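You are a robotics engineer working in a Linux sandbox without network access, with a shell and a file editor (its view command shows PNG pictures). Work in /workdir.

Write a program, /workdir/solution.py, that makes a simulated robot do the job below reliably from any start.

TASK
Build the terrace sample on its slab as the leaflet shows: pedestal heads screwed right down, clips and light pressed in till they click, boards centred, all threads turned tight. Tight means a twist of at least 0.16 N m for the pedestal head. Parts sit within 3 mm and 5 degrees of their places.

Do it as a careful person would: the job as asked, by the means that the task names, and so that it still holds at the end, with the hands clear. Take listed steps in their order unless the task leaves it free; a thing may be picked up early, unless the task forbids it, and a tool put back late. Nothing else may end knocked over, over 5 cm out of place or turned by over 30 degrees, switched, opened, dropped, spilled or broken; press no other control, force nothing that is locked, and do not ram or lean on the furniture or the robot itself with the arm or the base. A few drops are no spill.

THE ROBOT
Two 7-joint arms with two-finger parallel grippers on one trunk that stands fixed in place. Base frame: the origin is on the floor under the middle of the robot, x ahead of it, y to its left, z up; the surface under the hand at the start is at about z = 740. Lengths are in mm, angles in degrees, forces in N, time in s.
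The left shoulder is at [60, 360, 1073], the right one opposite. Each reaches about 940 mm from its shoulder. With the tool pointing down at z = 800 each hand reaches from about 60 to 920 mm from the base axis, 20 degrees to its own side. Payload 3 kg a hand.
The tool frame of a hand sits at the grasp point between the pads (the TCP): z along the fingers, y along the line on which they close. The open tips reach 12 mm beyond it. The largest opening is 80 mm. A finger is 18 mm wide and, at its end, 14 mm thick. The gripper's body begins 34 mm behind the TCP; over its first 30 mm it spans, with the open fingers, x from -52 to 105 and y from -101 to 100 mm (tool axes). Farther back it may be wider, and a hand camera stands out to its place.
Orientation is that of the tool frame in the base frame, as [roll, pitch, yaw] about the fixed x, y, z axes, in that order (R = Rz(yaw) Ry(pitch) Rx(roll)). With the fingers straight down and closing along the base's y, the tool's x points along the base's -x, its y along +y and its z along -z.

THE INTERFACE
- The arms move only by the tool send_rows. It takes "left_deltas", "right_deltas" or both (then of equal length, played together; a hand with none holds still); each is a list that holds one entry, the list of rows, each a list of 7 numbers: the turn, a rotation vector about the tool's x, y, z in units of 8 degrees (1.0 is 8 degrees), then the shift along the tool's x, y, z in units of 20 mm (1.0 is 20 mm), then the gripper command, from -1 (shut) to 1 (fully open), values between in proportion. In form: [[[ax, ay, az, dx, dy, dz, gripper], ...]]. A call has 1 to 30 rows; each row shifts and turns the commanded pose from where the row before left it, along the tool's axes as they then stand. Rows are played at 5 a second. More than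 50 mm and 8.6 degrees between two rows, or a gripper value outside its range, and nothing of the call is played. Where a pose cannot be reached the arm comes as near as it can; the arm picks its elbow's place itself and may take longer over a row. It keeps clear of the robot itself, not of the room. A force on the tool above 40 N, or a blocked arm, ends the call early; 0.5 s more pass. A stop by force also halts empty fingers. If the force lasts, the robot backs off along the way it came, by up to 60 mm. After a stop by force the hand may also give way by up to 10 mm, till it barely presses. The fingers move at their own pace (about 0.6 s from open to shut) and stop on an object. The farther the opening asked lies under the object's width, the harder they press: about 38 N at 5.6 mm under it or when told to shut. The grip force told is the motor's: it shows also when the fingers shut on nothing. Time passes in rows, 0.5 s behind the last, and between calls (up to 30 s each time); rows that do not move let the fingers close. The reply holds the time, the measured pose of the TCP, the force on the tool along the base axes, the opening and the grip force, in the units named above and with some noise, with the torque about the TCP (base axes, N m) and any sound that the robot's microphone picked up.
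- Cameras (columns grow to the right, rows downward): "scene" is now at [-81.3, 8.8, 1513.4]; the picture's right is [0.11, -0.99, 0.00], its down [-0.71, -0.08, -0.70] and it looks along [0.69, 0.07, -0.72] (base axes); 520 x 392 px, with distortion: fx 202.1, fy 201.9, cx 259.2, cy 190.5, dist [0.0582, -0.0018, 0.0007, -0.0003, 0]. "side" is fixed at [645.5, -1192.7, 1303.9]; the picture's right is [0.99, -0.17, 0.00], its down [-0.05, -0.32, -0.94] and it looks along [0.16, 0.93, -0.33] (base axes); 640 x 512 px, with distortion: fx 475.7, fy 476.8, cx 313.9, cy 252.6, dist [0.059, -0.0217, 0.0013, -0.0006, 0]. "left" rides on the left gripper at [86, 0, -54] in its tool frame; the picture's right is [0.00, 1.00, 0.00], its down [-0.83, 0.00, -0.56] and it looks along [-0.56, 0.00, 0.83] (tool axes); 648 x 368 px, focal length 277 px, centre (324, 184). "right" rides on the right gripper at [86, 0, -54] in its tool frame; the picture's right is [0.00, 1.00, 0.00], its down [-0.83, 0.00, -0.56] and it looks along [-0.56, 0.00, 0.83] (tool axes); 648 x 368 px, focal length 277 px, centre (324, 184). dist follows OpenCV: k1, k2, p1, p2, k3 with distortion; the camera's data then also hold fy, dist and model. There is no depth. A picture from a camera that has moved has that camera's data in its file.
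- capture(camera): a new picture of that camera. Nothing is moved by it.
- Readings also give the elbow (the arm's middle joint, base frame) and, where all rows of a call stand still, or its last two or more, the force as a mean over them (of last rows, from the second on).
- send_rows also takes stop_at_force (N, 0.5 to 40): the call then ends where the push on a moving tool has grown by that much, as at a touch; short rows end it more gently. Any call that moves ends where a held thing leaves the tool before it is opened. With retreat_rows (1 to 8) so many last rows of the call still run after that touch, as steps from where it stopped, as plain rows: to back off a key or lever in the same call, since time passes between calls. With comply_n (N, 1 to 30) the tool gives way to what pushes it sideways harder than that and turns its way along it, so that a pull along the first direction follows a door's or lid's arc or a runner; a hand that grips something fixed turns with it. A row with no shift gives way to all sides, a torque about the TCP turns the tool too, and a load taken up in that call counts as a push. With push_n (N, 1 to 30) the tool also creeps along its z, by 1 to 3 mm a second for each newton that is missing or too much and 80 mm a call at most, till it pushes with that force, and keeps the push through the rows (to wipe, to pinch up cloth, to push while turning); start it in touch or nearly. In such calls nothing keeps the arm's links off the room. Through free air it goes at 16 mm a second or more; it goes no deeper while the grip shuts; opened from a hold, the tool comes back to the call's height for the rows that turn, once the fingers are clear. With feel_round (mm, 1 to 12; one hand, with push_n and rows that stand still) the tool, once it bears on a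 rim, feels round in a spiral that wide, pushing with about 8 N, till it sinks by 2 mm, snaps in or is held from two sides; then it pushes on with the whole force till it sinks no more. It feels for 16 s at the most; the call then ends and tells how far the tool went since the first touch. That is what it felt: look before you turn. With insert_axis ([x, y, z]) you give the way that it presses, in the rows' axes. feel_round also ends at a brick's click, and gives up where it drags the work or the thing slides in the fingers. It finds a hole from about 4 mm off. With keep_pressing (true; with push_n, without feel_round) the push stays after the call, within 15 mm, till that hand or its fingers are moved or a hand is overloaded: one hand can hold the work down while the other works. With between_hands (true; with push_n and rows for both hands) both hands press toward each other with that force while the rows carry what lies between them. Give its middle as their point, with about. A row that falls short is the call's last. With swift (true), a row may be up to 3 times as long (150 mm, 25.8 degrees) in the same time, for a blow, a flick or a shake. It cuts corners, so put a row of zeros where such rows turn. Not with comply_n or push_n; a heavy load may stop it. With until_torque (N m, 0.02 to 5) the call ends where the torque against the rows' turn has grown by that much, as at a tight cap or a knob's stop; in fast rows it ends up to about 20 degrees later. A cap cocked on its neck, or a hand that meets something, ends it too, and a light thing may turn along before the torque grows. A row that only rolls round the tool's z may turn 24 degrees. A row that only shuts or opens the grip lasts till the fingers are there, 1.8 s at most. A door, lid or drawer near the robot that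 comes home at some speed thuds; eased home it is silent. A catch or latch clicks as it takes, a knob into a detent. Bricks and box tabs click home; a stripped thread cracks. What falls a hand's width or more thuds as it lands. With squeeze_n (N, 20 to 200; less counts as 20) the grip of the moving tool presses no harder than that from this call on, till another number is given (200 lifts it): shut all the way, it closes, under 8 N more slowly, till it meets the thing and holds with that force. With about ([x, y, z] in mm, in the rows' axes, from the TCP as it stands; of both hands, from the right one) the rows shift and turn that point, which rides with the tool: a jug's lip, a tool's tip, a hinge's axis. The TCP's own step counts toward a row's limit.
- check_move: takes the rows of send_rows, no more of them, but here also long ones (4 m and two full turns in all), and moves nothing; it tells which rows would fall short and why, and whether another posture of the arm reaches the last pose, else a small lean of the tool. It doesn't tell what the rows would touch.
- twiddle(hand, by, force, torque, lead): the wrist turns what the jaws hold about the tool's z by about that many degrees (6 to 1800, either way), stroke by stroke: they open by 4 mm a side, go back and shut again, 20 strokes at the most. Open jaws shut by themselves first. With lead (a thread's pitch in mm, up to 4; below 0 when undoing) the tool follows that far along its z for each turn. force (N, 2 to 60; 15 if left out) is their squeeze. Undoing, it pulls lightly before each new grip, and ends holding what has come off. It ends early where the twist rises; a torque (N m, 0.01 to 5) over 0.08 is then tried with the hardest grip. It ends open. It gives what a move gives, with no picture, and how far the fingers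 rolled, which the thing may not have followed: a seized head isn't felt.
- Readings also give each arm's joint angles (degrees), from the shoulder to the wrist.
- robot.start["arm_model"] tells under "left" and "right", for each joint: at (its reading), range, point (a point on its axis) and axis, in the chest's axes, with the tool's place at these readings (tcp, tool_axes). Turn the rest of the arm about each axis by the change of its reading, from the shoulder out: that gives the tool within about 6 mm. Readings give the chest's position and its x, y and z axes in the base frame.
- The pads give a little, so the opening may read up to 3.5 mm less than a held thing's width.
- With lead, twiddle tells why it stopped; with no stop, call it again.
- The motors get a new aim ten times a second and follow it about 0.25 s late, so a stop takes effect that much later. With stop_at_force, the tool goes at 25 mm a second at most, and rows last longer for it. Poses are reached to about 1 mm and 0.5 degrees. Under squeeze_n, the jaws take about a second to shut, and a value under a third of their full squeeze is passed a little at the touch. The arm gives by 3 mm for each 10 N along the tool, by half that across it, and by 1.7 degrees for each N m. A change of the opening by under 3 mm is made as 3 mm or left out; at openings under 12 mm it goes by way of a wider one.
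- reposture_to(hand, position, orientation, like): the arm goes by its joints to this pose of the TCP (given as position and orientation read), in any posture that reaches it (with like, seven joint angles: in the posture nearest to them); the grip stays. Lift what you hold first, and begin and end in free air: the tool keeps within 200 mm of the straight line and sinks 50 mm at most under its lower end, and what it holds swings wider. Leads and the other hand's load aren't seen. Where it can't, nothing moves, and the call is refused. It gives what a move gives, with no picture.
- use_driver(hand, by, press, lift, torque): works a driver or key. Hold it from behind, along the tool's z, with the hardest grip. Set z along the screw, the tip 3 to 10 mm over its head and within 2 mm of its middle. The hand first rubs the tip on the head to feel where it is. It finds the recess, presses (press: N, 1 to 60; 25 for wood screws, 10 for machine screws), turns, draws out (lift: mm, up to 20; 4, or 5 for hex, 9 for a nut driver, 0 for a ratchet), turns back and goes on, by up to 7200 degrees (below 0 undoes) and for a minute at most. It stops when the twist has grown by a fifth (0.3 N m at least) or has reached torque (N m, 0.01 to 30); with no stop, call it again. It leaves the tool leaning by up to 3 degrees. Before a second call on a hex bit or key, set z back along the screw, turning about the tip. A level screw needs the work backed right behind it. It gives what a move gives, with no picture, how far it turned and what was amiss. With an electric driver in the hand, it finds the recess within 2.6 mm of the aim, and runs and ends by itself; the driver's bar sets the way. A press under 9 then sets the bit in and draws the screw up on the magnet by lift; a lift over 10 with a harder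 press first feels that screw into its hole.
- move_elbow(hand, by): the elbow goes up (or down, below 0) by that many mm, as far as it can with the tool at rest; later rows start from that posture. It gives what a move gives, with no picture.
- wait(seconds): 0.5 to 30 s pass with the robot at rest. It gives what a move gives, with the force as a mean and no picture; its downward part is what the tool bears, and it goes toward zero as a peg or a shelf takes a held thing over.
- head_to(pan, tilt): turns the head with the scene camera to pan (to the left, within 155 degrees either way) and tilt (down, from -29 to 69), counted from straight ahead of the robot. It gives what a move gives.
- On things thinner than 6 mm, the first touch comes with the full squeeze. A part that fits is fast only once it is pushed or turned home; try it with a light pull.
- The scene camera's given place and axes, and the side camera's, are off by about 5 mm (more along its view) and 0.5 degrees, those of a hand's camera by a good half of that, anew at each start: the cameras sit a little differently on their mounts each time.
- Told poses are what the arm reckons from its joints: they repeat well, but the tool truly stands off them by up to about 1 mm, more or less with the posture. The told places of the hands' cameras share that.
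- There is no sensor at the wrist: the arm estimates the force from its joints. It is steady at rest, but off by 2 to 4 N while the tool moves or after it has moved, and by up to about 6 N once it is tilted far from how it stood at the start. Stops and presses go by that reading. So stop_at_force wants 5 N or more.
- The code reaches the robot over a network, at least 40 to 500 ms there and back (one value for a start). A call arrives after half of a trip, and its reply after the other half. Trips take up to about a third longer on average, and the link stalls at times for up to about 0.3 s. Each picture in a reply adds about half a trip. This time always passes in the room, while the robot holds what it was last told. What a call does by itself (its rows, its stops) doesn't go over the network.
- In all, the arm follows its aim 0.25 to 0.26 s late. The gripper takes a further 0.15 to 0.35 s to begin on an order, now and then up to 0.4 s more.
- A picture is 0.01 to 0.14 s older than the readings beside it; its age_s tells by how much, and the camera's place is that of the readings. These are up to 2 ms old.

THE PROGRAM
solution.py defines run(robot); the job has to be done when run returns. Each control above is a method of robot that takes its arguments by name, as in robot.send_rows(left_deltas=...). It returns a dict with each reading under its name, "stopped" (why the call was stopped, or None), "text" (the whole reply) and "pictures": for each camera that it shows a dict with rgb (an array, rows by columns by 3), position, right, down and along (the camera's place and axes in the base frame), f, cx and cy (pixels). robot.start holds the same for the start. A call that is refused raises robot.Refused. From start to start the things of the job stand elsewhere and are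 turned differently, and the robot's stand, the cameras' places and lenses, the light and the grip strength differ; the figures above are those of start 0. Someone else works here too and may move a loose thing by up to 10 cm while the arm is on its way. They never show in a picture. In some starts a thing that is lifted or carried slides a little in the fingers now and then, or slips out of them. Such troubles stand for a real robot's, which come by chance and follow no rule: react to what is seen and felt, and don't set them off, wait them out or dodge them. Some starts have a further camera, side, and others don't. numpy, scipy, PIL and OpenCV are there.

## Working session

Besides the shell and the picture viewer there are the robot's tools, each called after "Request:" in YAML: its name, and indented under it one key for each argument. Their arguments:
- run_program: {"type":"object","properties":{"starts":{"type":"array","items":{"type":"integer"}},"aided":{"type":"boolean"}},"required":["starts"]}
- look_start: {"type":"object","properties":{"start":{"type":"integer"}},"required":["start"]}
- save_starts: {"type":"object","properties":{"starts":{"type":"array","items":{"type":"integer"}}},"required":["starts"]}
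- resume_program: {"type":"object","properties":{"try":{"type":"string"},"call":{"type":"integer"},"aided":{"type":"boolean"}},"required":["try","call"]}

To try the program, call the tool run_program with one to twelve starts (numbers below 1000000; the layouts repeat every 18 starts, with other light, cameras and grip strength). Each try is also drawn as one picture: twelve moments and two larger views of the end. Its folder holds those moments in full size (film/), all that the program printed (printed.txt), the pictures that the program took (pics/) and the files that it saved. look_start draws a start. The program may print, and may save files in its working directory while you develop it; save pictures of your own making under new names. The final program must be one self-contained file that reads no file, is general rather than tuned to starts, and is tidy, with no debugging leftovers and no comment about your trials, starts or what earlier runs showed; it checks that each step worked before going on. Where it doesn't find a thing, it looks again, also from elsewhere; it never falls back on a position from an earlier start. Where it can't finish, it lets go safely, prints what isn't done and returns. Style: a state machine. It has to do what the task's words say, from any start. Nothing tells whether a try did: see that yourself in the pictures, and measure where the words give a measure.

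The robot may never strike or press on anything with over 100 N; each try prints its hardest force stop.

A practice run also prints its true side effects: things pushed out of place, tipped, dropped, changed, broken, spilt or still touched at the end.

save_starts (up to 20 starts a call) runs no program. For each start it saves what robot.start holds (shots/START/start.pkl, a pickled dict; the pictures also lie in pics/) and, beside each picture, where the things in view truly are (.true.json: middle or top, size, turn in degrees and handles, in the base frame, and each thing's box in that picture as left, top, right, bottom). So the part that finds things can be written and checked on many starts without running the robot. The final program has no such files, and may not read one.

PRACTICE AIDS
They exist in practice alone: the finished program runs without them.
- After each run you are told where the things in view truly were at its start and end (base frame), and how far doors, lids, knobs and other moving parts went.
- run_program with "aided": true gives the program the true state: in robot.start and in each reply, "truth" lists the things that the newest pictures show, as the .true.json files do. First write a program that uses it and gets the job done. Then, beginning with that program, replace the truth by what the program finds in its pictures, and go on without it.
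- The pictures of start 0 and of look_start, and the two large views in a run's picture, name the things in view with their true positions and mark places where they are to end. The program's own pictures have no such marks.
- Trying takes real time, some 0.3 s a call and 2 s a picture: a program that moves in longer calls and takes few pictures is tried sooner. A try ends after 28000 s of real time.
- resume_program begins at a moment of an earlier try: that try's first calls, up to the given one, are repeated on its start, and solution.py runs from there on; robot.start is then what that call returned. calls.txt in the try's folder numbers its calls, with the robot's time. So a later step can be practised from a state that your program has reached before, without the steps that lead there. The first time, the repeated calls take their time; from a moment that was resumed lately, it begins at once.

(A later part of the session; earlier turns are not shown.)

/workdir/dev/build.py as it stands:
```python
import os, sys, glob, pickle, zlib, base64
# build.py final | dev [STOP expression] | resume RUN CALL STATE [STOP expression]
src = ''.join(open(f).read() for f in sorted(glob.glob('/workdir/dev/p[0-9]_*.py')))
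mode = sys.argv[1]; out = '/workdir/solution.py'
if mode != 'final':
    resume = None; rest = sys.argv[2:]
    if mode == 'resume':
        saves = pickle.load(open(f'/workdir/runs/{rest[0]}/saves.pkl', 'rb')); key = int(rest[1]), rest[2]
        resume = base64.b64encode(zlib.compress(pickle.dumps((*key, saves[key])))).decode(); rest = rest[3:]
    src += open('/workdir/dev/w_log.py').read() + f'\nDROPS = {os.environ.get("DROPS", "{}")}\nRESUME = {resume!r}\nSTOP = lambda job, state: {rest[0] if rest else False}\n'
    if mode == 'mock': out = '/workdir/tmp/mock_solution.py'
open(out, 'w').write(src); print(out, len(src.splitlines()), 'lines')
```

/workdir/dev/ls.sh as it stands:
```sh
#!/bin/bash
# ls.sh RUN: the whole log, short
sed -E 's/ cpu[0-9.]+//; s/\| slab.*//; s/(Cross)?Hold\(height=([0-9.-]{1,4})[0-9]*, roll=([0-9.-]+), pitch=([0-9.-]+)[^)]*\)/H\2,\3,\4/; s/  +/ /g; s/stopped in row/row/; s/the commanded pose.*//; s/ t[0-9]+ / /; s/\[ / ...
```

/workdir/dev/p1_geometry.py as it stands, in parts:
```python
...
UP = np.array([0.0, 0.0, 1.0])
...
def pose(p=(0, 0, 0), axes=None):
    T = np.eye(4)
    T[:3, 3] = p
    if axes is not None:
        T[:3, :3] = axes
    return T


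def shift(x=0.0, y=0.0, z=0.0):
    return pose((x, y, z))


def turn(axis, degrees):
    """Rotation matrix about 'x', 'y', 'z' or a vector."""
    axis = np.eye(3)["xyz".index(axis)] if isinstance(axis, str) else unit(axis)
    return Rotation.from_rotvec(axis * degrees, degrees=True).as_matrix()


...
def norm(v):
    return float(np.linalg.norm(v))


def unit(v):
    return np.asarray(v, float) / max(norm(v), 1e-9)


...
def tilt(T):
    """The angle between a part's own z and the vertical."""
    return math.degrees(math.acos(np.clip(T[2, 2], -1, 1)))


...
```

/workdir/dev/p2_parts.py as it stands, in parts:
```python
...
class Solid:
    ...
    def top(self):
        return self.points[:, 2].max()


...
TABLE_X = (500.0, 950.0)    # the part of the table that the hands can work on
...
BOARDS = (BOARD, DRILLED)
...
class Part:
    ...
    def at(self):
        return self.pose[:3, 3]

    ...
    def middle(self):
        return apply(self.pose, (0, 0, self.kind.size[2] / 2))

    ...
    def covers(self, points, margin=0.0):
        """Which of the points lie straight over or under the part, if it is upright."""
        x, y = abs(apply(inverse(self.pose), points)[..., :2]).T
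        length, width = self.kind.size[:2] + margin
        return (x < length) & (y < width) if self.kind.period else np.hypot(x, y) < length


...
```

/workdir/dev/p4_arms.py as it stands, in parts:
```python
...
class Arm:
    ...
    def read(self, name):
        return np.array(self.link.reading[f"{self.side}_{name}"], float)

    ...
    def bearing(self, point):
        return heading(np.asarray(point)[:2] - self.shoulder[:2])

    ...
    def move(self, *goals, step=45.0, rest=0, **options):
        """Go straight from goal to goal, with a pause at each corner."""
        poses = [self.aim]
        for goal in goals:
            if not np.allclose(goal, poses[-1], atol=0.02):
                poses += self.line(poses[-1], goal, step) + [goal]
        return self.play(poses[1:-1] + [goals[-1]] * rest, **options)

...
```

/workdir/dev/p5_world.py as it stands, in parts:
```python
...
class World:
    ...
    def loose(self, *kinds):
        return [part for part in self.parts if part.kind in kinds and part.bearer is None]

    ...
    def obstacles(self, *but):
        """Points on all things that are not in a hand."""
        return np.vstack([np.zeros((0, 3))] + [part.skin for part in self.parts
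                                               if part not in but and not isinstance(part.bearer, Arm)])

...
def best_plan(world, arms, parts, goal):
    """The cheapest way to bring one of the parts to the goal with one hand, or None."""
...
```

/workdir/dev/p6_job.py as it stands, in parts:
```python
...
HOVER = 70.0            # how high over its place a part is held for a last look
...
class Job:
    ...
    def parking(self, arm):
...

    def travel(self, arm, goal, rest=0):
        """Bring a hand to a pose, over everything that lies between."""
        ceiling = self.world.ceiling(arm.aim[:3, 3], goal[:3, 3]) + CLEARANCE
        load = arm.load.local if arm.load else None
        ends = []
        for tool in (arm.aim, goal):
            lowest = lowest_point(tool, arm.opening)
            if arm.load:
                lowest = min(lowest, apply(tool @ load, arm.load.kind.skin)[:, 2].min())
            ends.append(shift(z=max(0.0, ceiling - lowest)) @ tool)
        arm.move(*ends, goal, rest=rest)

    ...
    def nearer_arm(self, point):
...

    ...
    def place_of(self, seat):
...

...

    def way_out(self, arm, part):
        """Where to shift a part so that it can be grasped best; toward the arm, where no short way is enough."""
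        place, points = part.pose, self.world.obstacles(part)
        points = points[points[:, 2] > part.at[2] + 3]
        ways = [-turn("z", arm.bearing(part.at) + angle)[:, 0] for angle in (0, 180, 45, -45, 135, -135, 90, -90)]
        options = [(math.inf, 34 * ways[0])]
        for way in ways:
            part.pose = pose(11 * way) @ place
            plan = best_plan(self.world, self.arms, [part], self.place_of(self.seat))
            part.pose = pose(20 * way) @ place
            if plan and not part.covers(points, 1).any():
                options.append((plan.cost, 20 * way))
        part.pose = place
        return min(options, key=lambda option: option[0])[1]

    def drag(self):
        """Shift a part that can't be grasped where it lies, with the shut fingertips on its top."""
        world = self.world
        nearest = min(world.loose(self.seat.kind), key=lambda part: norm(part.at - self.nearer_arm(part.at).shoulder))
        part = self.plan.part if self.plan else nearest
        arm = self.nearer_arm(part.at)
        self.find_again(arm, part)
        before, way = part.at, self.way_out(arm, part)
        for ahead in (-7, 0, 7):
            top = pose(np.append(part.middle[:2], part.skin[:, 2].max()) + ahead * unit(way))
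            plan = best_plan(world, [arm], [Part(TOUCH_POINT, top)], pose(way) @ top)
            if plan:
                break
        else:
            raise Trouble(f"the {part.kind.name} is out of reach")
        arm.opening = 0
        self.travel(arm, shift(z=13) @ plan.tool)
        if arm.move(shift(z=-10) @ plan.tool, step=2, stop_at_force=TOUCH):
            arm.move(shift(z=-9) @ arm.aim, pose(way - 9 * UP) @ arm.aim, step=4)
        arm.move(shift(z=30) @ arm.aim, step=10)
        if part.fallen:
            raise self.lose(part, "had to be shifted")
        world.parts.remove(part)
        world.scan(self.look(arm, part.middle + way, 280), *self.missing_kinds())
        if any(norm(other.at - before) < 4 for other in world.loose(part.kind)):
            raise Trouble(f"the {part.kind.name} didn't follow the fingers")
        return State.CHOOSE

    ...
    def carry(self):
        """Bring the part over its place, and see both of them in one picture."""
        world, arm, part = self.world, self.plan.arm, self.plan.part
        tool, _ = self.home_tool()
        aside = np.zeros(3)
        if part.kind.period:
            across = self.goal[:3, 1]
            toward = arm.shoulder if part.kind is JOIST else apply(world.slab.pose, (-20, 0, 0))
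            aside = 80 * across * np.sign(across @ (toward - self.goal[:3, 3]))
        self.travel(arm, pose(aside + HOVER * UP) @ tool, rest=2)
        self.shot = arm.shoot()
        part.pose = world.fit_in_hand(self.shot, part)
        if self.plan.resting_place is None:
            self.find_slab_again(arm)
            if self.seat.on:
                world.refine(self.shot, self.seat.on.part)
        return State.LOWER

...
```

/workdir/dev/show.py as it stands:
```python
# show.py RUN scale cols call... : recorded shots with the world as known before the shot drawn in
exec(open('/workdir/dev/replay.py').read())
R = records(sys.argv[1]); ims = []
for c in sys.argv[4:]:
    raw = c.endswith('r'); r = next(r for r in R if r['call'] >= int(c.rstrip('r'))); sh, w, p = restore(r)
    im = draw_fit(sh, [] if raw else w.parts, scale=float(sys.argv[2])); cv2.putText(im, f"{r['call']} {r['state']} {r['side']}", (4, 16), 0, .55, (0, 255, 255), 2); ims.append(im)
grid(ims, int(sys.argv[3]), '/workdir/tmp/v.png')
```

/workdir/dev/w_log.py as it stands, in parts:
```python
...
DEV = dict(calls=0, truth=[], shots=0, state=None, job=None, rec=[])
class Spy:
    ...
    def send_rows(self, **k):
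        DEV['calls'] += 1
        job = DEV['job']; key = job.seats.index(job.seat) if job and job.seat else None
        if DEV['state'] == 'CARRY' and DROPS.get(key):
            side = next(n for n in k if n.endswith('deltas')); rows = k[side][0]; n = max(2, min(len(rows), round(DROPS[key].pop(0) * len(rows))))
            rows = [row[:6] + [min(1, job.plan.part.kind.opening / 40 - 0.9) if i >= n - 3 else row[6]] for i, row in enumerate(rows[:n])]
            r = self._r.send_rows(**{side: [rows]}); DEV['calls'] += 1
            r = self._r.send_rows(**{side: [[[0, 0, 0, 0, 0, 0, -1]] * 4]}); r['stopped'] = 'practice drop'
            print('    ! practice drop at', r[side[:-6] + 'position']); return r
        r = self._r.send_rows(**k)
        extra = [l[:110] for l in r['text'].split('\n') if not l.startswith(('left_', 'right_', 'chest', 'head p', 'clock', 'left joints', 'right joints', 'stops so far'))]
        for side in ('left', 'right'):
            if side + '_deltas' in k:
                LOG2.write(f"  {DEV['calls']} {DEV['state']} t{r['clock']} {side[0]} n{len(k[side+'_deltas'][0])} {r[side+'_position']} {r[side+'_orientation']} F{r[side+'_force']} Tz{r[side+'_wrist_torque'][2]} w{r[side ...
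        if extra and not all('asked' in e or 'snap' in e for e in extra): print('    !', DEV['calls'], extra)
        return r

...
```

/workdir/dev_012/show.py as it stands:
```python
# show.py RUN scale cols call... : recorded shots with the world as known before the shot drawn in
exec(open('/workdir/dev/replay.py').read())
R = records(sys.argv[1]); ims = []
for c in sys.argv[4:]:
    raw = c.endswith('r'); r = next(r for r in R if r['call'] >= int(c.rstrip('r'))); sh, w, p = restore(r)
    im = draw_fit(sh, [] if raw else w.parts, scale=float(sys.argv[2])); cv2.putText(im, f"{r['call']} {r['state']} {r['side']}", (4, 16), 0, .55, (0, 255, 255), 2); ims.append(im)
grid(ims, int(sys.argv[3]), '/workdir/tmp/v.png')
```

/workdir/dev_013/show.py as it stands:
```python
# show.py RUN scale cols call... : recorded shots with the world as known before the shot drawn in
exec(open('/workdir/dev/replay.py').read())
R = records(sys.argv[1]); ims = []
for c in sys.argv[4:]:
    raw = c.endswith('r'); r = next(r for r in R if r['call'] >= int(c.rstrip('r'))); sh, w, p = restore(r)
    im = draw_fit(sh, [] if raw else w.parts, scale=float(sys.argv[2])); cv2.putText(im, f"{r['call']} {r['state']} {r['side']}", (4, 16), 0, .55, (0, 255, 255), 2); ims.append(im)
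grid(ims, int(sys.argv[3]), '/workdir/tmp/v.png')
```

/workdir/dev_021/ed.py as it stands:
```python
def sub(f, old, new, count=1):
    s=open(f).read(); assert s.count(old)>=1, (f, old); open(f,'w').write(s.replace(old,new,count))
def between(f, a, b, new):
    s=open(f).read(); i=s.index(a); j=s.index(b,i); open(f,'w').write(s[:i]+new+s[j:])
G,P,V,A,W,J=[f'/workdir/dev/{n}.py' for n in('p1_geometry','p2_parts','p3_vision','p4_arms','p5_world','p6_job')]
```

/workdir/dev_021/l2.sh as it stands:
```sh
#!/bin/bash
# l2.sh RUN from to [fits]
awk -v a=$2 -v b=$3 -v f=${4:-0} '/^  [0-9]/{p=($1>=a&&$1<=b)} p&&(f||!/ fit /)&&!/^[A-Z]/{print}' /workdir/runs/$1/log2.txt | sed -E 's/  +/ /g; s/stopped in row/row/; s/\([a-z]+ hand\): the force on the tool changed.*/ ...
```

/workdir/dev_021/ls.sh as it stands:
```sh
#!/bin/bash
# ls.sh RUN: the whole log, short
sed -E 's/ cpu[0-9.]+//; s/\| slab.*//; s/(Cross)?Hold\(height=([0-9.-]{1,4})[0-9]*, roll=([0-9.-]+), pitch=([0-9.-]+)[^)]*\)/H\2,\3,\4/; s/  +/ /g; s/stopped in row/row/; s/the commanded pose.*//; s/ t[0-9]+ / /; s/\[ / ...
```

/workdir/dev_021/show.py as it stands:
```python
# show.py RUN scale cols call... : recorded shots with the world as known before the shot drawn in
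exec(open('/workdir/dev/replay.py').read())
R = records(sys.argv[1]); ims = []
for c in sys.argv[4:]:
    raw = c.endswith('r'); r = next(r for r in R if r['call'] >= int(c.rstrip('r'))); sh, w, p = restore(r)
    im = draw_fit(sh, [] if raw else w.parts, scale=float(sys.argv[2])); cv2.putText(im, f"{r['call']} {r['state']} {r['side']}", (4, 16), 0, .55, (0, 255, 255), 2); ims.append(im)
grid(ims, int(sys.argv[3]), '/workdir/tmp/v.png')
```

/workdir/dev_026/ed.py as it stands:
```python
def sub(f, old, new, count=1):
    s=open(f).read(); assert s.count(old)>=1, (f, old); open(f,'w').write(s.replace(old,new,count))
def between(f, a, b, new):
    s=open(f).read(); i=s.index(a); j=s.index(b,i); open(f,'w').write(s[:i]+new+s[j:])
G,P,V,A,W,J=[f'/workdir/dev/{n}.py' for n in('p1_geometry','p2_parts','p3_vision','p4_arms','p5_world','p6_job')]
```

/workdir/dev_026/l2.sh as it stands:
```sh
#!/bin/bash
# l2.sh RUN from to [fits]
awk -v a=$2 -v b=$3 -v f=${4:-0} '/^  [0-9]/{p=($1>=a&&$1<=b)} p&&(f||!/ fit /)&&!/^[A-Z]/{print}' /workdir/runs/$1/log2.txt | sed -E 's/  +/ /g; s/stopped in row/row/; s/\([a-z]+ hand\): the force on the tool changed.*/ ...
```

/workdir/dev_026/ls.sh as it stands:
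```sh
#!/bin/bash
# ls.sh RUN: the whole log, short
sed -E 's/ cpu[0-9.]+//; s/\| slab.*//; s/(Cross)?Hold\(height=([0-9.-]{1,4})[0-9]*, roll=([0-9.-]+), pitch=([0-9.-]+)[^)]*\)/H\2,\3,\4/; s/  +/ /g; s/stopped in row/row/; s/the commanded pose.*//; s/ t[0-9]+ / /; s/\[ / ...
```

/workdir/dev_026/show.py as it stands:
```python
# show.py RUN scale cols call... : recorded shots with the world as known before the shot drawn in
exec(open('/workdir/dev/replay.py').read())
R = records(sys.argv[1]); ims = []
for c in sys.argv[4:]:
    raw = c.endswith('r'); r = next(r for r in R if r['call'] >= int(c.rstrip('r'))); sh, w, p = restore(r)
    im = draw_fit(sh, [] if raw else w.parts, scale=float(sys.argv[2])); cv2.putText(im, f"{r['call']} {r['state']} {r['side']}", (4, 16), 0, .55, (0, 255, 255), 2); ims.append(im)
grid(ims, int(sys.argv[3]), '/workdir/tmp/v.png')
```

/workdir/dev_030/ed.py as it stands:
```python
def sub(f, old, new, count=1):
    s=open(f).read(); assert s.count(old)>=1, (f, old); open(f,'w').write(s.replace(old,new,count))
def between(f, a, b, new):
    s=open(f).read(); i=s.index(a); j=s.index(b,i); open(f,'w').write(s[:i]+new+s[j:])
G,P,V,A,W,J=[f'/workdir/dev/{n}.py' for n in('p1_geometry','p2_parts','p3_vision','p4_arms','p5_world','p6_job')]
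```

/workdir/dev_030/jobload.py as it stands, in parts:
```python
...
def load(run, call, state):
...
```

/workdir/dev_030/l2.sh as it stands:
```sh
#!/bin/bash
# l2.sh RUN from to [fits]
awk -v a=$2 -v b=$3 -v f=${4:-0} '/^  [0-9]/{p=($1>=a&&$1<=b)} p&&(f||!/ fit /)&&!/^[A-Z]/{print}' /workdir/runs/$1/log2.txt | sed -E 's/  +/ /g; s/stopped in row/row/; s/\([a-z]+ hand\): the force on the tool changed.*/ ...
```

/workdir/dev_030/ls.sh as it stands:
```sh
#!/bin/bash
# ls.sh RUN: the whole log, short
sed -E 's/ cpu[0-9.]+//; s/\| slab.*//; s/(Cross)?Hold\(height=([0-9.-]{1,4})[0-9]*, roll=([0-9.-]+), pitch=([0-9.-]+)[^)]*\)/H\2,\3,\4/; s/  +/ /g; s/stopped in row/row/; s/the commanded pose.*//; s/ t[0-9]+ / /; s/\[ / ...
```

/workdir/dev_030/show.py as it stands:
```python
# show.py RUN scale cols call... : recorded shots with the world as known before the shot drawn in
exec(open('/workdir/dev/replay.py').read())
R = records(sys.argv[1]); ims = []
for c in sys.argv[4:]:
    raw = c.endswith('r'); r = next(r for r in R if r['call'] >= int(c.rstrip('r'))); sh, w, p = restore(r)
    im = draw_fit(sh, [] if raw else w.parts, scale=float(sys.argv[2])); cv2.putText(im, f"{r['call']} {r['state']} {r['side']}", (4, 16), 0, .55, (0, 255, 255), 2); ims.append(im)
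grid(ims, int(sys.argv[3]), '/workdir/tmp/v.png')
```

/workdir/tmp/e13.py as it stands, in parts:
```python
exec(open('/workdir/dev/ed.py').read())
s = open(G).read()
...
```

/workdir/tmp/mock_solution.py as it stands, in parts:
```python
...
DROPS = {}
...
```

View /workdir/tmp/v.png

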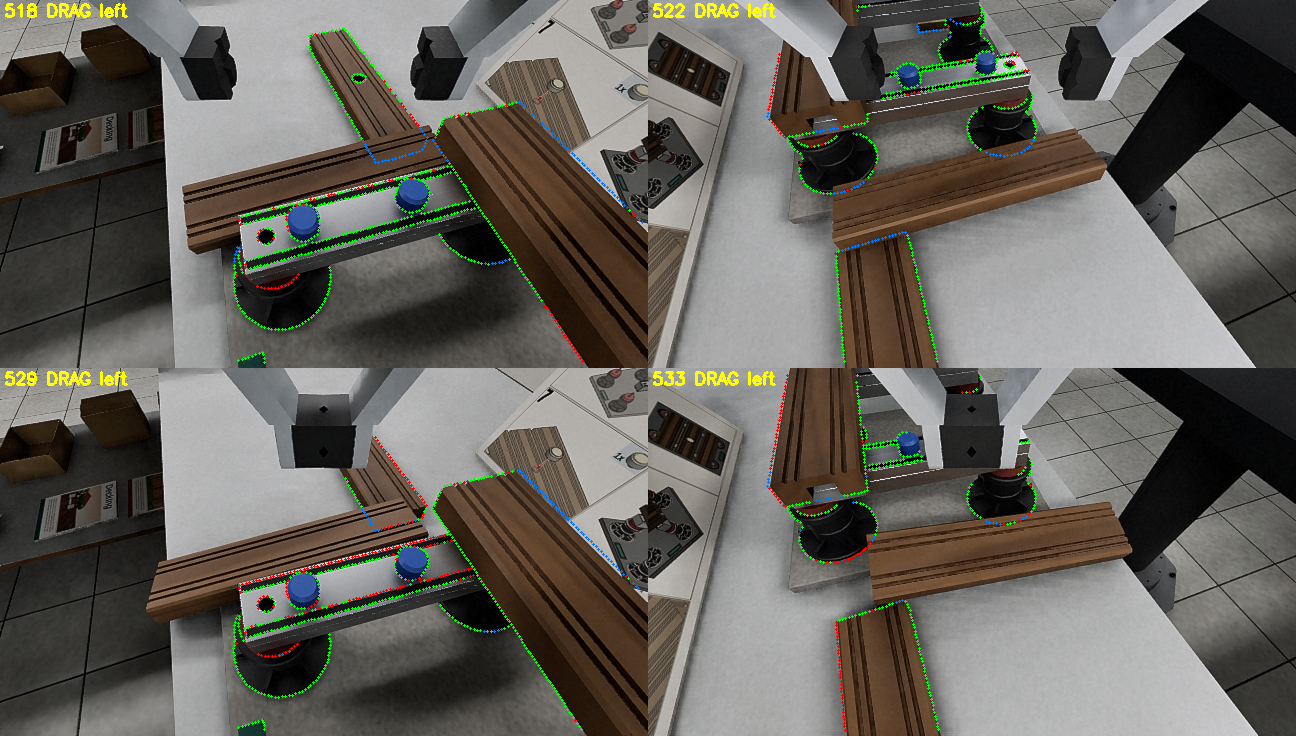

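```bash
cd /workdir && grep -l "DRAG>" runs/*/log.txt | tr '\n' ' '; echo; for r in $(grep -l "DRAG>" runs/0[12]*/log.txt | cut -d/ -f2); do echo $r; grep " DRAG t" runs/$r/log2.txt | grep -A1 "force on the tool changed" | grep -v "^--" | sed -E 's/  +/ /g; s/ J\[[^]]*\]//; s/\([a-z]+ hand\): the force on the tool changed.*/TOUCH/' | cut -c1-130 | head -4; done 2>/dev/null | head -40
```

```text
runs/011_start3/log.txt runs/012_start4/log.txt runs/012_start5/log.txt runs/013_start11/log.txt runs/019_start9/log.txt runs/021_start9/log.txt runs/022_start108/log.txt runs/022_start112/log.txt runs/022_start113/log.txt runs/026_start120/log.txt runs/026_start123/log.txt runs/032_start119/log.txt 
011_start3
 415 DRAG t746.8 r n12 [917.3, -230.7, 779.6] [-179.8, -35.2, -0.2] F[0.9, -1.9, 0.9] Tz0.17 w0.0 ['stopped in row 11 TOUCH
 416 DRAG t750.0 r n13 [886.6, -235.9, 779.4] [-179.7, -36.0, -0.1] F[4.9, -1.0, 12.2] Tz0.23 w0.0 
012_start4
 302 DRAG t693.1 r n12 [932.9, -216.3, 778.6] [179.9, -44.9, 0.1] F[-0.5, -0.3, 1.0] Tz0.35 w0.0 ['stopped in row 11 TOUCH
 303 DRAG t696.7 r n13 [902.1, -220.9, 778.6] [-179.9, -45.7, 0.2] F[2.7, 0.3, 10.2] Tz0.24 w0.0 
012_start5
 333 DRAG t693.2 l n12 [942.6, 365.4, 777.9] [179.8, -45.2, 14.9] F[-2.1, 2.5, -0.5] Tz-0.04 w0.0 ['stopped in row 12 TOUCH
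 334 DRAG t696.6 l n13 [909.5, 363.7, 778.0] [-180.0, -45.6, 14.7] F[-0.7, 1.6, 13.6] Tz-0.06 w0.0 
013_start11
 271 DRAG t512.8 r n12 [722.1, -336.2, 760.3] [-179.9, 0.0, -165.1] F[-2.0, 0.4, 7.3] Tz-0.01 w0.0 ['stopped in row 10 TOUCH
 272 DRAG t516.0 r n13 [693.5, -337.7, 760.1] [-179.8, 0.7, -165.2] F[8.6, 1.1, 14.1] Tz-0.02 w0.0 
019_start9
021_start9
 623 DRAG t1201.2 r n12 [736.8, -77.4, 787.2] [179.9, 25.1, -104.9] F[0.6, 0.6, -1.0] Tz0.04 w0.0 ['stopped in row 11 TOUCH
 624 DRAG t1204.4 r n13 [704.8, -91.7, 780.1] [-179.9, 25.2, -104.9] F[1.4, -1.7, 1.6] Tz0.21 w0.0 
 647 DRAG t1270.4 r n12 [732.5, -99.1, 769.7] [-179.8, -0.3, -105.0] F[2.7, -0.7, -0.5] Tz-0.02 w0.0 ['stopped in row 10 TOUCH
 648 DRAG t1273.6 r n13 [703.3, -111.4, 771.9] [-179.1, 0.1, -105.0] F[1.9, -2.4, 19.5] Tz0.01 w0.0 
022_start108
 303 DRAG t549.6 r n12 [918.7, -246.8, 779.2] [-180.0, -34.9, -0.2] F[0.2, -0.5, 1.5] Tz0.14 w0.0 ['stopped in row 11 TOUCH
 304 DRAG t551.9 r n9 [901.3, -249.3, 778.9] [-179.9, -35.5, -0.4] F[3.1, -2.1, 11.4] Tz0.01 w0.0 
022_start112
 295 DRAG t561.5 r n12 [932.2, -216.1, 778.0] [180.0, -45.1, 0.1] F[-1.0, 1.4, 0.1] Tz-0.25 w0.0 ['stopped in row 12 TOUCH
 296 DRAG t564.7 r n13 [901.3, -221.2, 778.1] [-179.9, -45.4, 0.0] F[2.4, 1.6, 12.1] Tz-0.41 w0.0 
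 314 DRAG t602.5 r n12 [931.3, -215.6, 778.1] [-179.5, -45.0, -0.4] F[-1.0, 0.7, 1.4] Tz-0.02 w0.0 ['stopped in row 12 TOUCH
 315 DRAG t605.7 r n13 [899.8, -220.3, 778.2] [-179.6, -45.7, -0.3] F[0.9, 0.1, 12.6] Tz-0.43 w0.0 
022_start113
 285 DRAG t552.9 l n12 [937.5, 367.7, 779.1] [180.0, 34.9, 179.9] F[0.6, 0.1, 1.8] Tz0.12 w0.0 ['stopped in row 12 TOUCH
 286 DRAG t556.2 l n13 [905.4, 368.2, 779.2] [179.9, 35.7, 179.9] F[4.8, -0.1, 11.9] Tz0.07 w0.0 
026_start120
 332 DRAG t632.8 r n12 [902.8, -221.9, 778.9] [-180.0, 25.2, -165.0] F[-1.1, -0.6, 0.5] Tz0.1 w0.0 ['stopped in row 11 TOUCH
 333 DRAG t635.4 r n10 [885.6, -224.4, 778.7] [-180.0, 25.9, -165.0] F[3.6, 0.4, 8.9] Tz0.02 w0.0 
026_start123
 439 DRAG t790.2 l n12 [590.2, 391.6, 773.4] [-179.9, -0.1, 164.9] F[1.4, -1.1, 1.9] Tz0.11 w0.0 ['stopped in row 9 TOUCH
 440 DRAG t792.9 l n10 [575.5, 391.2, 773.4] [179.9, 0.4, 164.9] F[9.3, 0.6, 20.6] Tz-0.01 w0.0 
```

```bash
cd /workdir && python3 - <<'E'
exec(open('/workdir/dev/ed.py').read())
between(J,'    def way_out(self','    def drag(self','''    def way_out(self, arm, part):
        """Where to shift a part so that it can be grasped best; toward the hand's own side, where no free way is enough."""
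        place, points = part.pose, self.world.obstacles(part)
        points = points[points[:, 2] > part.at[2] + 3]
        far = part.middle[0] > TABLE_X[0] + 200
        options = [(math.inf, 34 * unit(((arm.shoulder if far else self.parking(arm)[:3, 3] + (250, 0, 0)) - part.middle) * (1, 1, 0)))]
        for angle in range(0, 360, 45):
            way = turn("z", arm.bearing(part.at) + angle)[:, 0]
            for length in (20, 45, 70):
                part.pose = pose(length * way) @ place
                if part.covers(points, 1).any() or part.middle[0] < TABLE_X[0] + 55:
                    break
                part.pose = pose((length - 9) * way) @ place
                plan = best_plan(self.world, self.arms, [part], self.place_of(self.seat))
                if plan:
                    options.append((plan.cost + length, length * way))
                    break
        part.pose = place
        return min(options, key=lambda option: option[0])[1]

''')
sub(J,'''        if arm.move(shift(z=-10) @ plan.tool, step=2''','''        if arm.move(shift(z=min(-10, part.middle[2] - top[2, 3])) @ plan.tool, step=2''')
E
cat dev/jobload.py | head -20
```

```text
"""load a saved job: job = load(RUN, CALL, STATE)"""
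import glob, pickle, sys, time, io
exec(''.join(open(f).read() for f in sorted(glob.glob('/workdir/dev/p[0-9]_*.py'))) + open('/workdir/dev/w_log.py').read())
fit = _fit
def load(run, call, state):
    saves = pickle.load(open(f'/workdir/runs/{run}/saves.pkl', 'rb'))
    job = Job.__new__(Job); job.lost = None; job.link = None; load_job(job, saves[call, state])
    job.world.slab_home = job.__dict__.get('slab_home', getattr(job.world, 'slab_home', None)); return job
def why(job, part, goal):
    w = job.world; kind = part.kind
    for arm in job.arms:
        for hold in [*kind.holds, *kind.spare_holds]:
            tool = hold.tool(kind.opening); out = []
            for place, obst in ((part.pose, w.obstacles(part)), (goal, w.obstacles(part))):
                rows = []
                floor = apply(place, kind.skin)[:, 2].min() + 0.7 if tilt(place) > 2.5 else -math.inf
                for a in kind.turns:
                    T = place @ spin('z', a) @ tool
                    if tilt(T) < 180 - STEEPEST: continue
                    ok = [lowest_point(T, kind.opening, FINGER_BOXES) >= floor, arm.spare_reach(T) > 0 and abs(arm.swing(T)) < WRIST_SWING - 12]
```

```bash
cd /workdir && python3 - <<'E'
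exec(open('/workdir/dev/ed.py').read())
between(J,'        far = part.middle[0]','        for angle in range(0, 360, 45):','''        beside_slab = np.array([self.world.slab.at[0], 480 * arm.sign, part.at[2]])
        options = [(math.inf, 34 * unit(beside_slab - part.at))]
''')
sub(J,"toward the hand's own side, where no free way is enough","out to the side, where no free way is enough")
E
cat > tmp/wo.py <<'E'
exec(open('/workdir/dev/jobload.py').read())
import glob,re
for f in sorted(glob.glob('/workdir/runs/0[123]*/log.txt')):
    run=f.split('/')[-2]
    calls=[int(m) for m in re.findall(r'^\[(\d+)\] t\d+ DRAG>',open(f).read(),re.M)][:3]
    for c in calls:
        try: job=load(run,c,'DRAG')
        except Exception as e: print(run,c,'n/a',type(e).__name__); continue
        if job.world.slab_home is None: job.world.slab_home=shift(50)@job.world.slab.pose
        w=job.world
        nearest=min(w.loose(job.seat.kind),key=lambda p:norm(p.at-job.nearer_arm(p.at).shoulder))
        part=job.plan.part if job.plan else nearest
        for p in w.parts:
            if not hasattr(p,'misses') or not isinstance(p.misses,list): p.misses=[]
        t=time.time(); way=job.way_out(job.nearer_arm(part.at),part)
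        print(run,c,part.kind.name,part.at,f'tilt {tilt(part.pose):.0f}','way',way,f'{time.time()-t:.1f}s')
E
python3 tmp/wo.py
```

```text
011_start3 411 joist [ 914.4 -232.8  740.6] tilt 0 way [-44.3  -7.9   0. ] 0.2s
012_start4 297 joist [ 931.1 -218.1  740.6] tilt 0 way [-44.   -9.3   0. ] 0.4s
012_start5 328 joist [940.5 367.2 739.3] tilt 0 way [-45.   -1.6   0. ] 0.3s
013_start11 267 pad [ 714.8 -336.3  739.5] tilt 0 way [ -6.  -33.5   0. ] 1.1s
019_start9 468 joist [ 230.8 -368.2  752.4] tilt 61 way [33.1 -8.   0. ] 0.0s
019_start9 510 joist [720.9 176.6 749.4] tilt 28 way [-2.9 33.9  0. ] 0.0s
021_start9 615 clip [730.4 -71.8 763.4] tilt 92 way [ -3.  -33.9   0. ] 7.9s
021_start9 639 clip [ 729.7 -105.9  748.8] tilt 91 way [ -3.1 -33.9   0. ] 0.0s
022_start108 299 joist [ 915.3 -247.3  740.1] tilt 0 way [-44.4  -7.1   0. ] 0.4s
022_start112 290 joist [ 931.7 -217.6  740.8] tilt 0 way [-44.   -9.4   0. ] 0.5s
022_start112 310 joist [ 929.  -217.2  740.7] tilt 0 way [-44.   -9.4   0. ] 0.4s
022_start112 329 joist [ 918.  -217.   740.8] tilt 0 way [-44.2  -8.6   0. ] 0.4s
022_start113 280 joist [940.4 367.8 740.5] tilt 0 way [-45.   -1.6   0. ] 0.4s
026_start120 327 joist [ 898.  -222.3  739.9] tilt 0 way [-19.7  -3.4   0. ] 0.3s
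026_start123 435 board [583.1 390.5 739.5] tilt 0 way [-19.9  -1.4   0. ] 0.2s
032_start119 516 board [664.6 205.7 758.5] tilt 9 way [ 3.1 33.9  0. ] 0.4s
032_start119 527 board [664.7 205.7 758.7] tilt 9 way [ 3.  33.9  0. ] 0.4s
032_start119 550 board [634.7 208.5 758.9] tilt 16 way [ 9.7 43.9  0. ] 0.7s
```

```bash
cd /workdir && python3 dev/build.py resume 032_start119 516 CHOOSE
```

```text
/workdir/solution.py 1944 lines
```

Request:
resume_program:
  try: "032_start119"
  call: 516
  aided: true

```text
start 119: the program ran to its end; ended at 1074 s after 134 calls; force stops 1, the hardest at 73 N; side effects: none; picture: runs/033_start119/film.png
truly, at the start (base frame, mm): pedestal slab middle [744.0, 54.0, 766.0], turned -93.0 degrees; joist pad middle [696.0, -276.0, 744.0], turned -91.0 degrees; joist pad middle [643.0, -363.0, 744.0], turned -100.0 degrees; joist pad middle [715.0, -336.0, 744.0], turned -93.0 degrees; joist pad middle [782.0, -392.0, 744.0], turned -102.0 degrees; aluminium joist middle [852.0, 416.0, 752.0], turned -9.0 degrees; aluminium joist middle [855.0, -253.0, 752.0], turned 4.0 degrees; reeded teak board middle [570.0, 384.0, 750.0], turned -90.0 degrees; drilled teak board middle [763.0, 349.0, 750.0], turned -90.0 degrees; reeded teak board middle [661.0, 358.0, 750.0], turned -96.0 degrees; pedestal head middle [690.0, -134.0, 766.0], turned -99.0 degrees; pedestal head middle [709.0, -211.0, 766.0], turned -87.0 degrees; pedestal head middle [780.0, -143.0, 766.0], turned -84.0 degrees; pedestal head middle [785.0, -213.0, 766.0], turned -90.0 degrees; board clip middle [574.0, -135.0, 754.0], turned -96.0 degrees; board clip middle [569.0, -182.0, 754.0], turned -96.0 degrees
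truly, at the end (base frame, mm): pedestal slab middle [726.0, 51.0, 766.0], turned -94.0 degrees; joist pad middle [644.0, 136.0, 807.0], turned -95.0 degrees; joist pad middle [632.0, -22.0, 807.0], turned -52.0 degrees; joist pad middle [808.0, -35.0, 807.0], turned -70.0 degrees; aluminium joist middle [731.0, 130.0, 823.0], turned 86.0 degrees; aluminium joist middle [720.0, -28.0, 823.0], turned -94.0 degrees; reeded teak board middle [628.0, 215.0, 769.0], turned -3.0 degrees; drilled teak board middle [725.0, 50.0, 846.0], turned -94.0 degrees; reeded teak board middle [660.0, 53.0, 846.0], turned -94.0 degrees; pedestal head middle [820.0, 124.0, 804.0], turned -66.0 degrees; pedestal head middle [808.0, -35.0, 804.0], turned -58.0 degrees; pedestal head middle [644.0, 137.0, 804.0], turned -57.0 degrees; pedestal head middle [633.0, -22.0, 804.0], turned -50.0 degrees; board clip middle [797.0, 125.0, 837.0], turned -70.0 degrees; board clip middle [786.0, -33.0, 837.0], turned -100.0 degrees; board clip middle [654.0, -23.0, 837.0], turned -70.0 degrees
74 log lines; last: [648] t1074 PARK>DONE cpu0.0
DRAG: the board isn't where it was
CENTRE: the board can't be made out
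CENTRE: the board can't be made out
CENTRE: the board can't be made out
CENTRE: the board can't be made out
CENTRE: the board can't be made out
CENTRE: the board can't be made out
CENTRE: the board can't be made out
CENTRE: the board can't be made out
CENTRE: the board can't be made out
CENTRE: the board can't be made out
CENTRE: the board can't be made out
CENTRE: the board can't be made out
CENTRE: the board can't be made out
CENTRE: the board can't be made out
Not done: putting the slab back and the last centring of the
```

```bash
cd /workdir && dev/ls.sh 033_start119 | head -24; grep -n "limit\|left the tool" runs/033_start119/calls.txt | head; sed -n '460p;475p;494,503p' runs/033_start119/calls.txt | cut -c1-200
```

```text
[516] CHOOSE>DRAG
 ~ 519 move_elbow [356.2, 151.9, 1065.5] [159, 51, -131, 149, 37, 74, 51] 
 ~ 520 reposture_to [356.2, 151.9, 1065.4] [12, -35, 21, 151, 14, 64, 71] 
DRAG: the board isn't where it was
[527] FIND_FALLEN>CHOOSE board [660.9 357.8 739.9] err [-0.1 -0.2 0.3] dyaw -0.3 tilt 0.0/0 
[539] CHOOSE>SIGHT seat17 left board [660.9 357.8 739.9] H8,0.0,0.0 turn 0 cost 5 
[539] SIGHT>GRASP board [661. 357.6 739.9] err [0. -0.4 0.3] dyaw -0.3 tilt 0.0/0
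[554] CHECK>CHOOSE board [624.1 58.2 836.6] err [0.1 0.2 1. ] dyaw 0.1 tilt 0.0/0 
[556] CHOOSE>SIGHT seat18 left drilled board [763.1 348.3 740.4] H13,0.0,0.0 turn 0 cost 17 
[556] SIGHT>GRASP drilled board [762.7 348.2 740.4] err [-0.3 -0.8 0.9] dyaw -0.2 tilt 0.0/0
[571] CHECK>CHOOSE drilled board [689.8 54.3 836.3] err [-0.2 0.3 0.8] dyaw 0.1 tilt 0.0/0 
[573] CHOOSE>SIGHT seat19 right light [581.4 -288.5 752.5] H1.5,0,0 turn 30 cost 0 
[573] SIGHT>GRASP light [581.7 -286.5 752.4] (no truth)
[585] LOWER>PRESS off [-0.1 0.8 1. ] F[1.3 -0.2 -0.3]
[597] CHECK>CHOOSE light [689.4 53.4 856.6] (no truth) 
[599] CHOOSE>RETURN_SLAB
[599] RETURN_SLAB>CENTRE 
CENTRE: the board can't be made out
CENTRE: the board can't be made out
CENTRE: the board can't be made out
CENTRE: the board can't be made out
CENTRE: the board can't be made out
CENTRE: the board can't be made out
CENTRE: the board can't be made out
460 760.8 s send_rows
475 802.0 s send_rows
494 841.9 s capture
495 843.8 s send_rows
496 843.8 s capture
497 845.3 s send_rows
498 846.3 s send_rows
499 847.6 s send_rows
500 849.0 s send_rows
501 852.3 s send_rows
502 852.3 s capture
503 853.8 s send_rows
```

```bash
cd /workdir && DROPS='{16:[0.55],17:[0.6],18:[0.5]}' python3 dev/build.py resume 013_start9 431 CHOOSE
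```

```text
/workdir/solution.py 1944 lines
```

Request:
resume_program:
  try: "013_start9"
  call: 431
  aided: true

```text
start 9: the program ran to its end; ended at 1676 s after 417 calls; force stops 0; side effects: terrace board0 on the floor; picture: runs/034_start9/film.png
truly, at the start (base frame, mm): pedestal slab middle [716.0, 63.0, 766.0], turned -98.0 degrees; joist pad middle [698.0, -282.0, 744.0], turned -91.0 degrees; joist pad middle [642.0, -376.0, 744.0], turned -79.0 degrees; joist pad middle [768.0, -291.0, 744.0], turned -100.0 degrees; joist pad middle [725.0, -383.0, 744.0], turned -104.0 degrees; aluminium joist middle [842.0, 392.0, 752.0], turned 2.0 degrees; aluminium joist middle [876.0, -261.0, 752.0], turned 10.0 degrees; reeded teak board middle [568.0, 372.0, 750.0], turned -92.0 degrees; drilled teak board middle [766.0, 364.0, 750.0], turned -90.0 degrees; reeded teak board middle [660.0, 359.0, 750.0], turned -95.0 degrees; pedestal head middle [715.0, -144.0, 766.0], turned -90.0 degrees; pedestal head middle [693.0, -217.0, 766.0], turned -95.0 degrees; pedestal head middle [794.0, -133.0, 766.0], turned -87.0 degrees; pedestal head middle [769.0, -219.0, 766.0], turned -85.0 degrees; board clip middle [566.0, -148.0, 754.0], turned -86.0 degrees; board clip middle [569.0, -196.0, 754.0], turned -86.0 degrees
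truly, at the end (base frame, mm): pedestal slab middle [695.0, 63.0, 766.0], turned -99.0 degrees; joist pad middle [770.0, -29.0, 807.0], turned -69.0 degrees; joist pad middle [620.0, 155.0, 807.0], turned -27.0 degrees; joist pad middle [596.0, -3.0, 807.0], turned -79.0 degrees; joist pad middle [794.0, 129.0, 807.0], turned -52.0 degrees; aluminium joist middle [684.0, -17.0, 823.0], turned 81.0 degrees; aluminium joist middle [707.0, 142.0, 823.0], turned 82.0 degrees; reeded teak board middle [176.0, 232.0, 10.0], turned 139.0 degrees; drilled teak board middle [766.0, 364.0, 750.0], turned -90.0 degrees; reeded teak board middle [761.0, 53.0, 846.0], turned -98.0 degrees; pedestal head middle [794.0, 129.0, 804.0], turned -69.0 degrees; pedestal head middle [620.0, 156.0, 804.0], turned -48.0 degrees; pedestal head middle [596.0, -3.0, 804.0], turned -77.0 degrees; pedestal head middle [770.0, -29.0, 804.0], turned -50.0 degrees; board clip middle [749.0, -27.0, 837.0], turned -65.0 degrees; board clip middle [641.0, 152.0, 837.0], turned -50.0 degrees
42 log lines; last: [846] t1676 PARK>DONE cpu0.0
CARRY: the board left the fingers
FIND_FALLEN: no board is to be seen
FIND_FALLEN: no board is to be seen
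FIND_FALLEN: no board is to be seen
FIND_FALLEN: no board is to be seen
Not done: board, drilled board, light
```

```bash
cd /workdir && dev/ls.sh 034_start9 | head -14; dev/l2.sh 034_start9 434 444 | sed -E 's/ J\[[^]]*\]//' | cut -c1-150; ls runs/034_start9/film | head -20
```

```text
[431] CHOOSE>SIGHT seat16 left board [568.1 371.7 739.7] H8,0.0,0.0 turn 0 cost 5 
[431] SIGHT>GRASP board [567.9 372. 739.5] err [-0.1 -0. -0.1] dyaw 0.4 tilt 0.0/0
 ! practice drop at [624.5, 218.9, 907.6]
CARRY: the board left the fingers
FIND_FALLEN: no board is to be seen
[443] FIND_FALLEN>RECOVER board [700. -450. 739.7] err [39. -810. 0.1] dyaw 5.0 tilt 0.0/0 
[495] CHOOSE>SIGHT seat16 left board [660.2 358.8 739.2] H8,0.0,0.0 turn 180 cost 5 
[495] SIGHT>GRASP board [660.8 359.3 739. ] err [-0.2 -0.7 -0.6] dyaw -0.3 tilt 0.0/0
[513] CHECK>CHOOSE board [760.9 52.9 834.9] err [-0.1 -0.1 -0.7] dyaw -0.1 tilt 0.0/0 
[515] CHOOSE>SEARCH
[515] SEARCH>FIND_FALLEN 
 ~ 561 move_elbow [559.8, -448.9, 1001.7] [-136, 3, 127, 132, -3, 50, -7] 
 ~ 562 reposture_to [559.8, -449.4, 1001.4] [-27, -2, 17, 132, 1, 50, -10] 
FIND_FALLEN: no board is to be seen
 434 GRASP t716.6 l n5 [567.5, 373.6, 782.6] [179.9, -0.2, 88.2] F[-0.1, -0.3, -1.4] Tz-0.05 w63.7 
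 436 GRASP t717.7 l n1 [567.3, 373.2, 783.3] [179.9, -0.2, 88.2] F[0.0, -0.4, -1.4] Tz-0.01 w63.7 
 437 GRASP t719.2 l n5 [568.2, 372.2, 760.1] [179.9, -0.2, 88.2] F[0.5, 0.3, -0.1] Tz0.13 w63.7 
 438 GRASP t720.9 l n1 [568.0, 372.3, 760.1] [179.9, -0.2, 88.3] F[-0.1, 0.4, 0.0] Tz0.07 w57.6 
 439 GRASP t722.3 l n4 [568.0, 372.4, 780.4] [179.9, -0.2, 88.2] F[0.7, -0.6, 0.4] Tz0.0 w57.6 
 443 RECOVER t729.8 l n4 [624.5, 218.9, 957.6] [-179.8, -0.2, 84.7] F[1.1, -0.6, -0.8] Tz-0.02 w0.0 
 444 FIND_FALLEN t734.8 l n22 [595.2, 135.2, 953.5] [180.0, 0.2, -109.2] F[-0.5, -0.1, 1.1] Tz0.03 w0.0 
00_0s.png
01_63s.png
02_109s.png
03_160s.png
04_251s.png
05_388s.png
06_591s.png
07_771s.png
08_958s.png
09_1119s.png
10_1382s.png
11_1676s.png
```

```bash
cd /workdir && python3 dev/show.py 034_start9 1 2 445 447 449 2>&1 | tail -1; sed -n '438,446p' runs/034_start9/calls.txt; grep -n "thud" runs/034_start9/*.txt | head
```

```text
438 720.9 s send_rows
439 722.3 s send_rows
440 724.7 s send_rows
441 726.9 s send_rows
442 728.5 s wait
443 729.8 s send_rows
444 734.8 s send_rows
445 734.9 s capture
446 738.1 s send_rows
```

View /workdir/tmp/v.png

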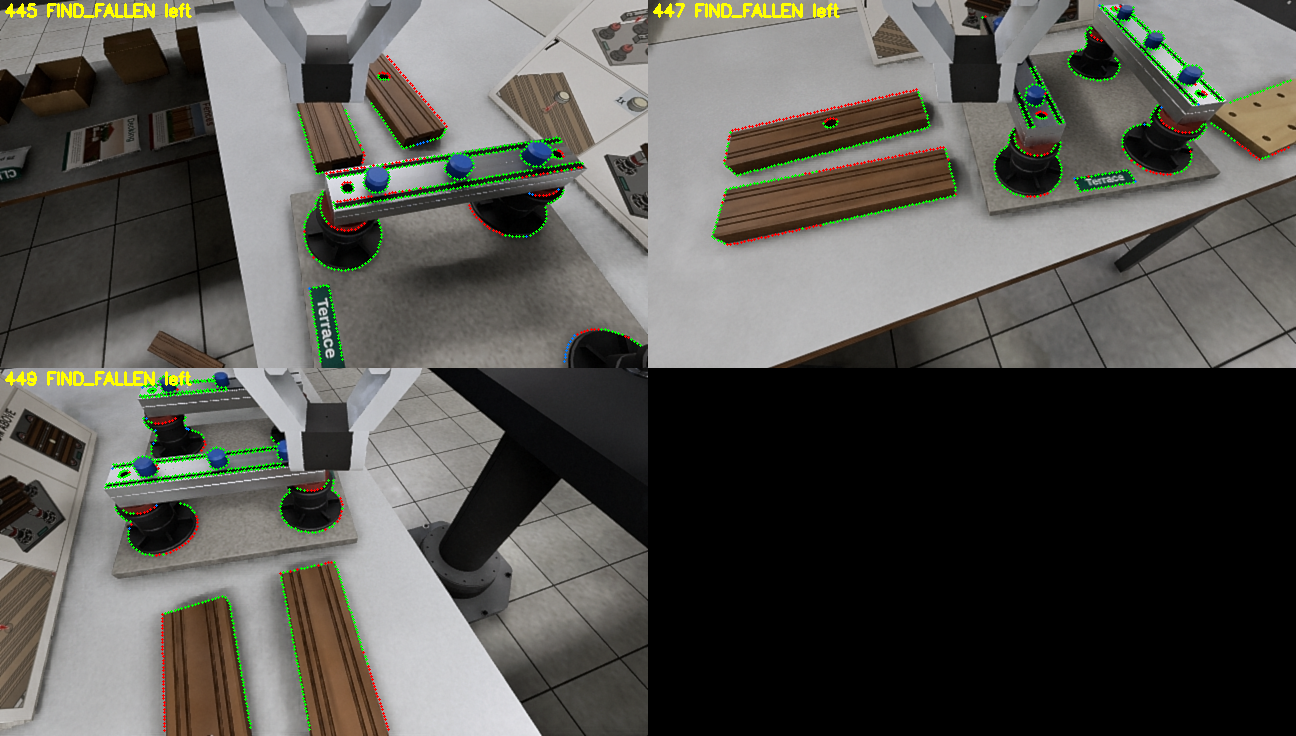

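```bash
cd /workdir && python3 - <<'E'
exec(open('/workdir/dev/ed.py').read())
sub(J,'''    def travel(self, arm, goal, rest=0):
        """Bring a hand to a pose, over everything that lies between."""''','''    def travel(self, arm, goal, rest=0, land=True):
        """Bring a hand to a pose, over everything that lies between. If it isn't to land, it stays that high."""''')
sub(J,"arm.move(*ends, goal, rest=rest)","arm.move(*ends, *[goal] * land, rest=rest)")
sub(J,'''        self.travel(arm, pose(aside + HOVER * UP) @ tool, rest=2)
''','''        hover = pose(aside + HOVER * UP) @ tool
        inward = (hover - arm.aim)[0, 3]
        if part.kind in BOARDS and inward > 20:     # away from the table's edge first
            self.travel(arm, shift(inward) @ arm.aim, land=False)
        self.travel(arm, hover, rest=2)
''')
L='/workdir/dev/w_log.py'
sub(L,"        if DEV['state'] == 'CARRY' and DROPS.get(key):\n","        if DEV['state'] == 'CARRY' and DROPS.get(key) and DROPS[key][0] > 1: DROPS[key][0] -= 1\n        elif DEV['state'] == 'CARRY' and DROPS.get(key):\n")
E
DROPS='{16:[1.55],17:[0.9],18:[0.55]}' python3 dev/build.py resume 013_start9 431 CHOOSE "job.visits[State.RECOVER, job.seat] > 6"
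```

```text
/workdir/solution.py 1949 lines
```

Request:
resume_program:
  try: "013_start9"
  call: 431
  aided: true

```text
start 9: the program ran to its end; ended at 1015 s after 168 calls; force stops 0; side effects: none; picture: runs/035_start9/film.png
truly, at the start (base frame, mm): pedestal slab middle [716.0, 63.0, 766.0], turned -98.0 degrees; joist pad middle [698.0, -282.0, 744.0], turned -91.0 degrees; joist pad middle [642.0, -376.0, 744.0], turned -79.0 degrees; joist pad middle [768.0, -291.0, 744.0], turned -100.0 degrees; joist pad middle [725.0, -383.0, 744.0], turned -104.0 degrees; aluminium joist middle [842.0, 392.0, 752.0], turned 2.0 degrees; aluminium joist middle [876.0, -261.0, 752.0], turned 10.0 degrees; reeded teak board middle [568.0, 372.0, 750.0], turned -92.0 degrees; drilled teak board middle [766.0, 364.0, 750.0], turned -90.0 degrees; reeded teak board middle [660.0, 359.0, 750.0], turned -95.0 degrees; pedestal head middle [715.0, -144.0, 766.0], turned -90.0 degrees; pedestal head middle [693.0, -217.0, 766.0], turned -95.0 degrees; pedestal head middle [794.0, -133.0, 766.0], turned -87.0 degrees; pedestal head middle [769.0, -219.0, 766.0], turned -85.0 degrees; board clip middle [566.0, -148.0, 754.0], turned -86.0 degrees; board clip middle [569.0, -196.0, 754.0], turned -86.0 degrees
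truly, at the end (base frame, mm): pedestal slab middle [695.0, 63.0, 766.0], turned -99.0 degrees; joist pad middle [770.0, -29.0, 807.0], turned -69.0 degrees; joist pad middle [620.0, 155.0, 807.0], turned -27.0 degrees; joist pad middle [596.0, -3.0, 807.0], turned -79.0 degrees; aluminium joist middle [683.0, -16.0, 823.0], turned 81.0 degrees; aluminium joist middle [707.0, 142.0, 823.0], turned 81.0 degrees; reeded teak board middle [760.0, 54.0, 846.0], turned -98.0 degrees; drilled teak board middle [695.0, 63.0, 846.0], turned -98.0 degrees; reeded teak board middle [630.0, 72.0, 846.0], turned -98.0 degrees; pedestal head middle [794.0, 129.0, 804.0], turned -69.0 degrees; pedestal head middle [620.0, 156.0, 804.0], turned -48.0 degrees; pedestal head middle [596.0, -3.0, 804.0], turned -77.0 degrees; pedestal head middle [770.0, -29.0, 804.0], turned -50.0 degrees; marker light middle [695.0, 63.0, 858.0], turned -63.0 degrees; clip holder middle [596.0, -226.0, 746.0], turned -86.0 degrees
53 log lines; last: [598] t1015 PARK>DONE cpu0.0
CARRY: the board left the fingers
CARRY: the board left the fingers
CARRY: the drilled board left the fingers
```

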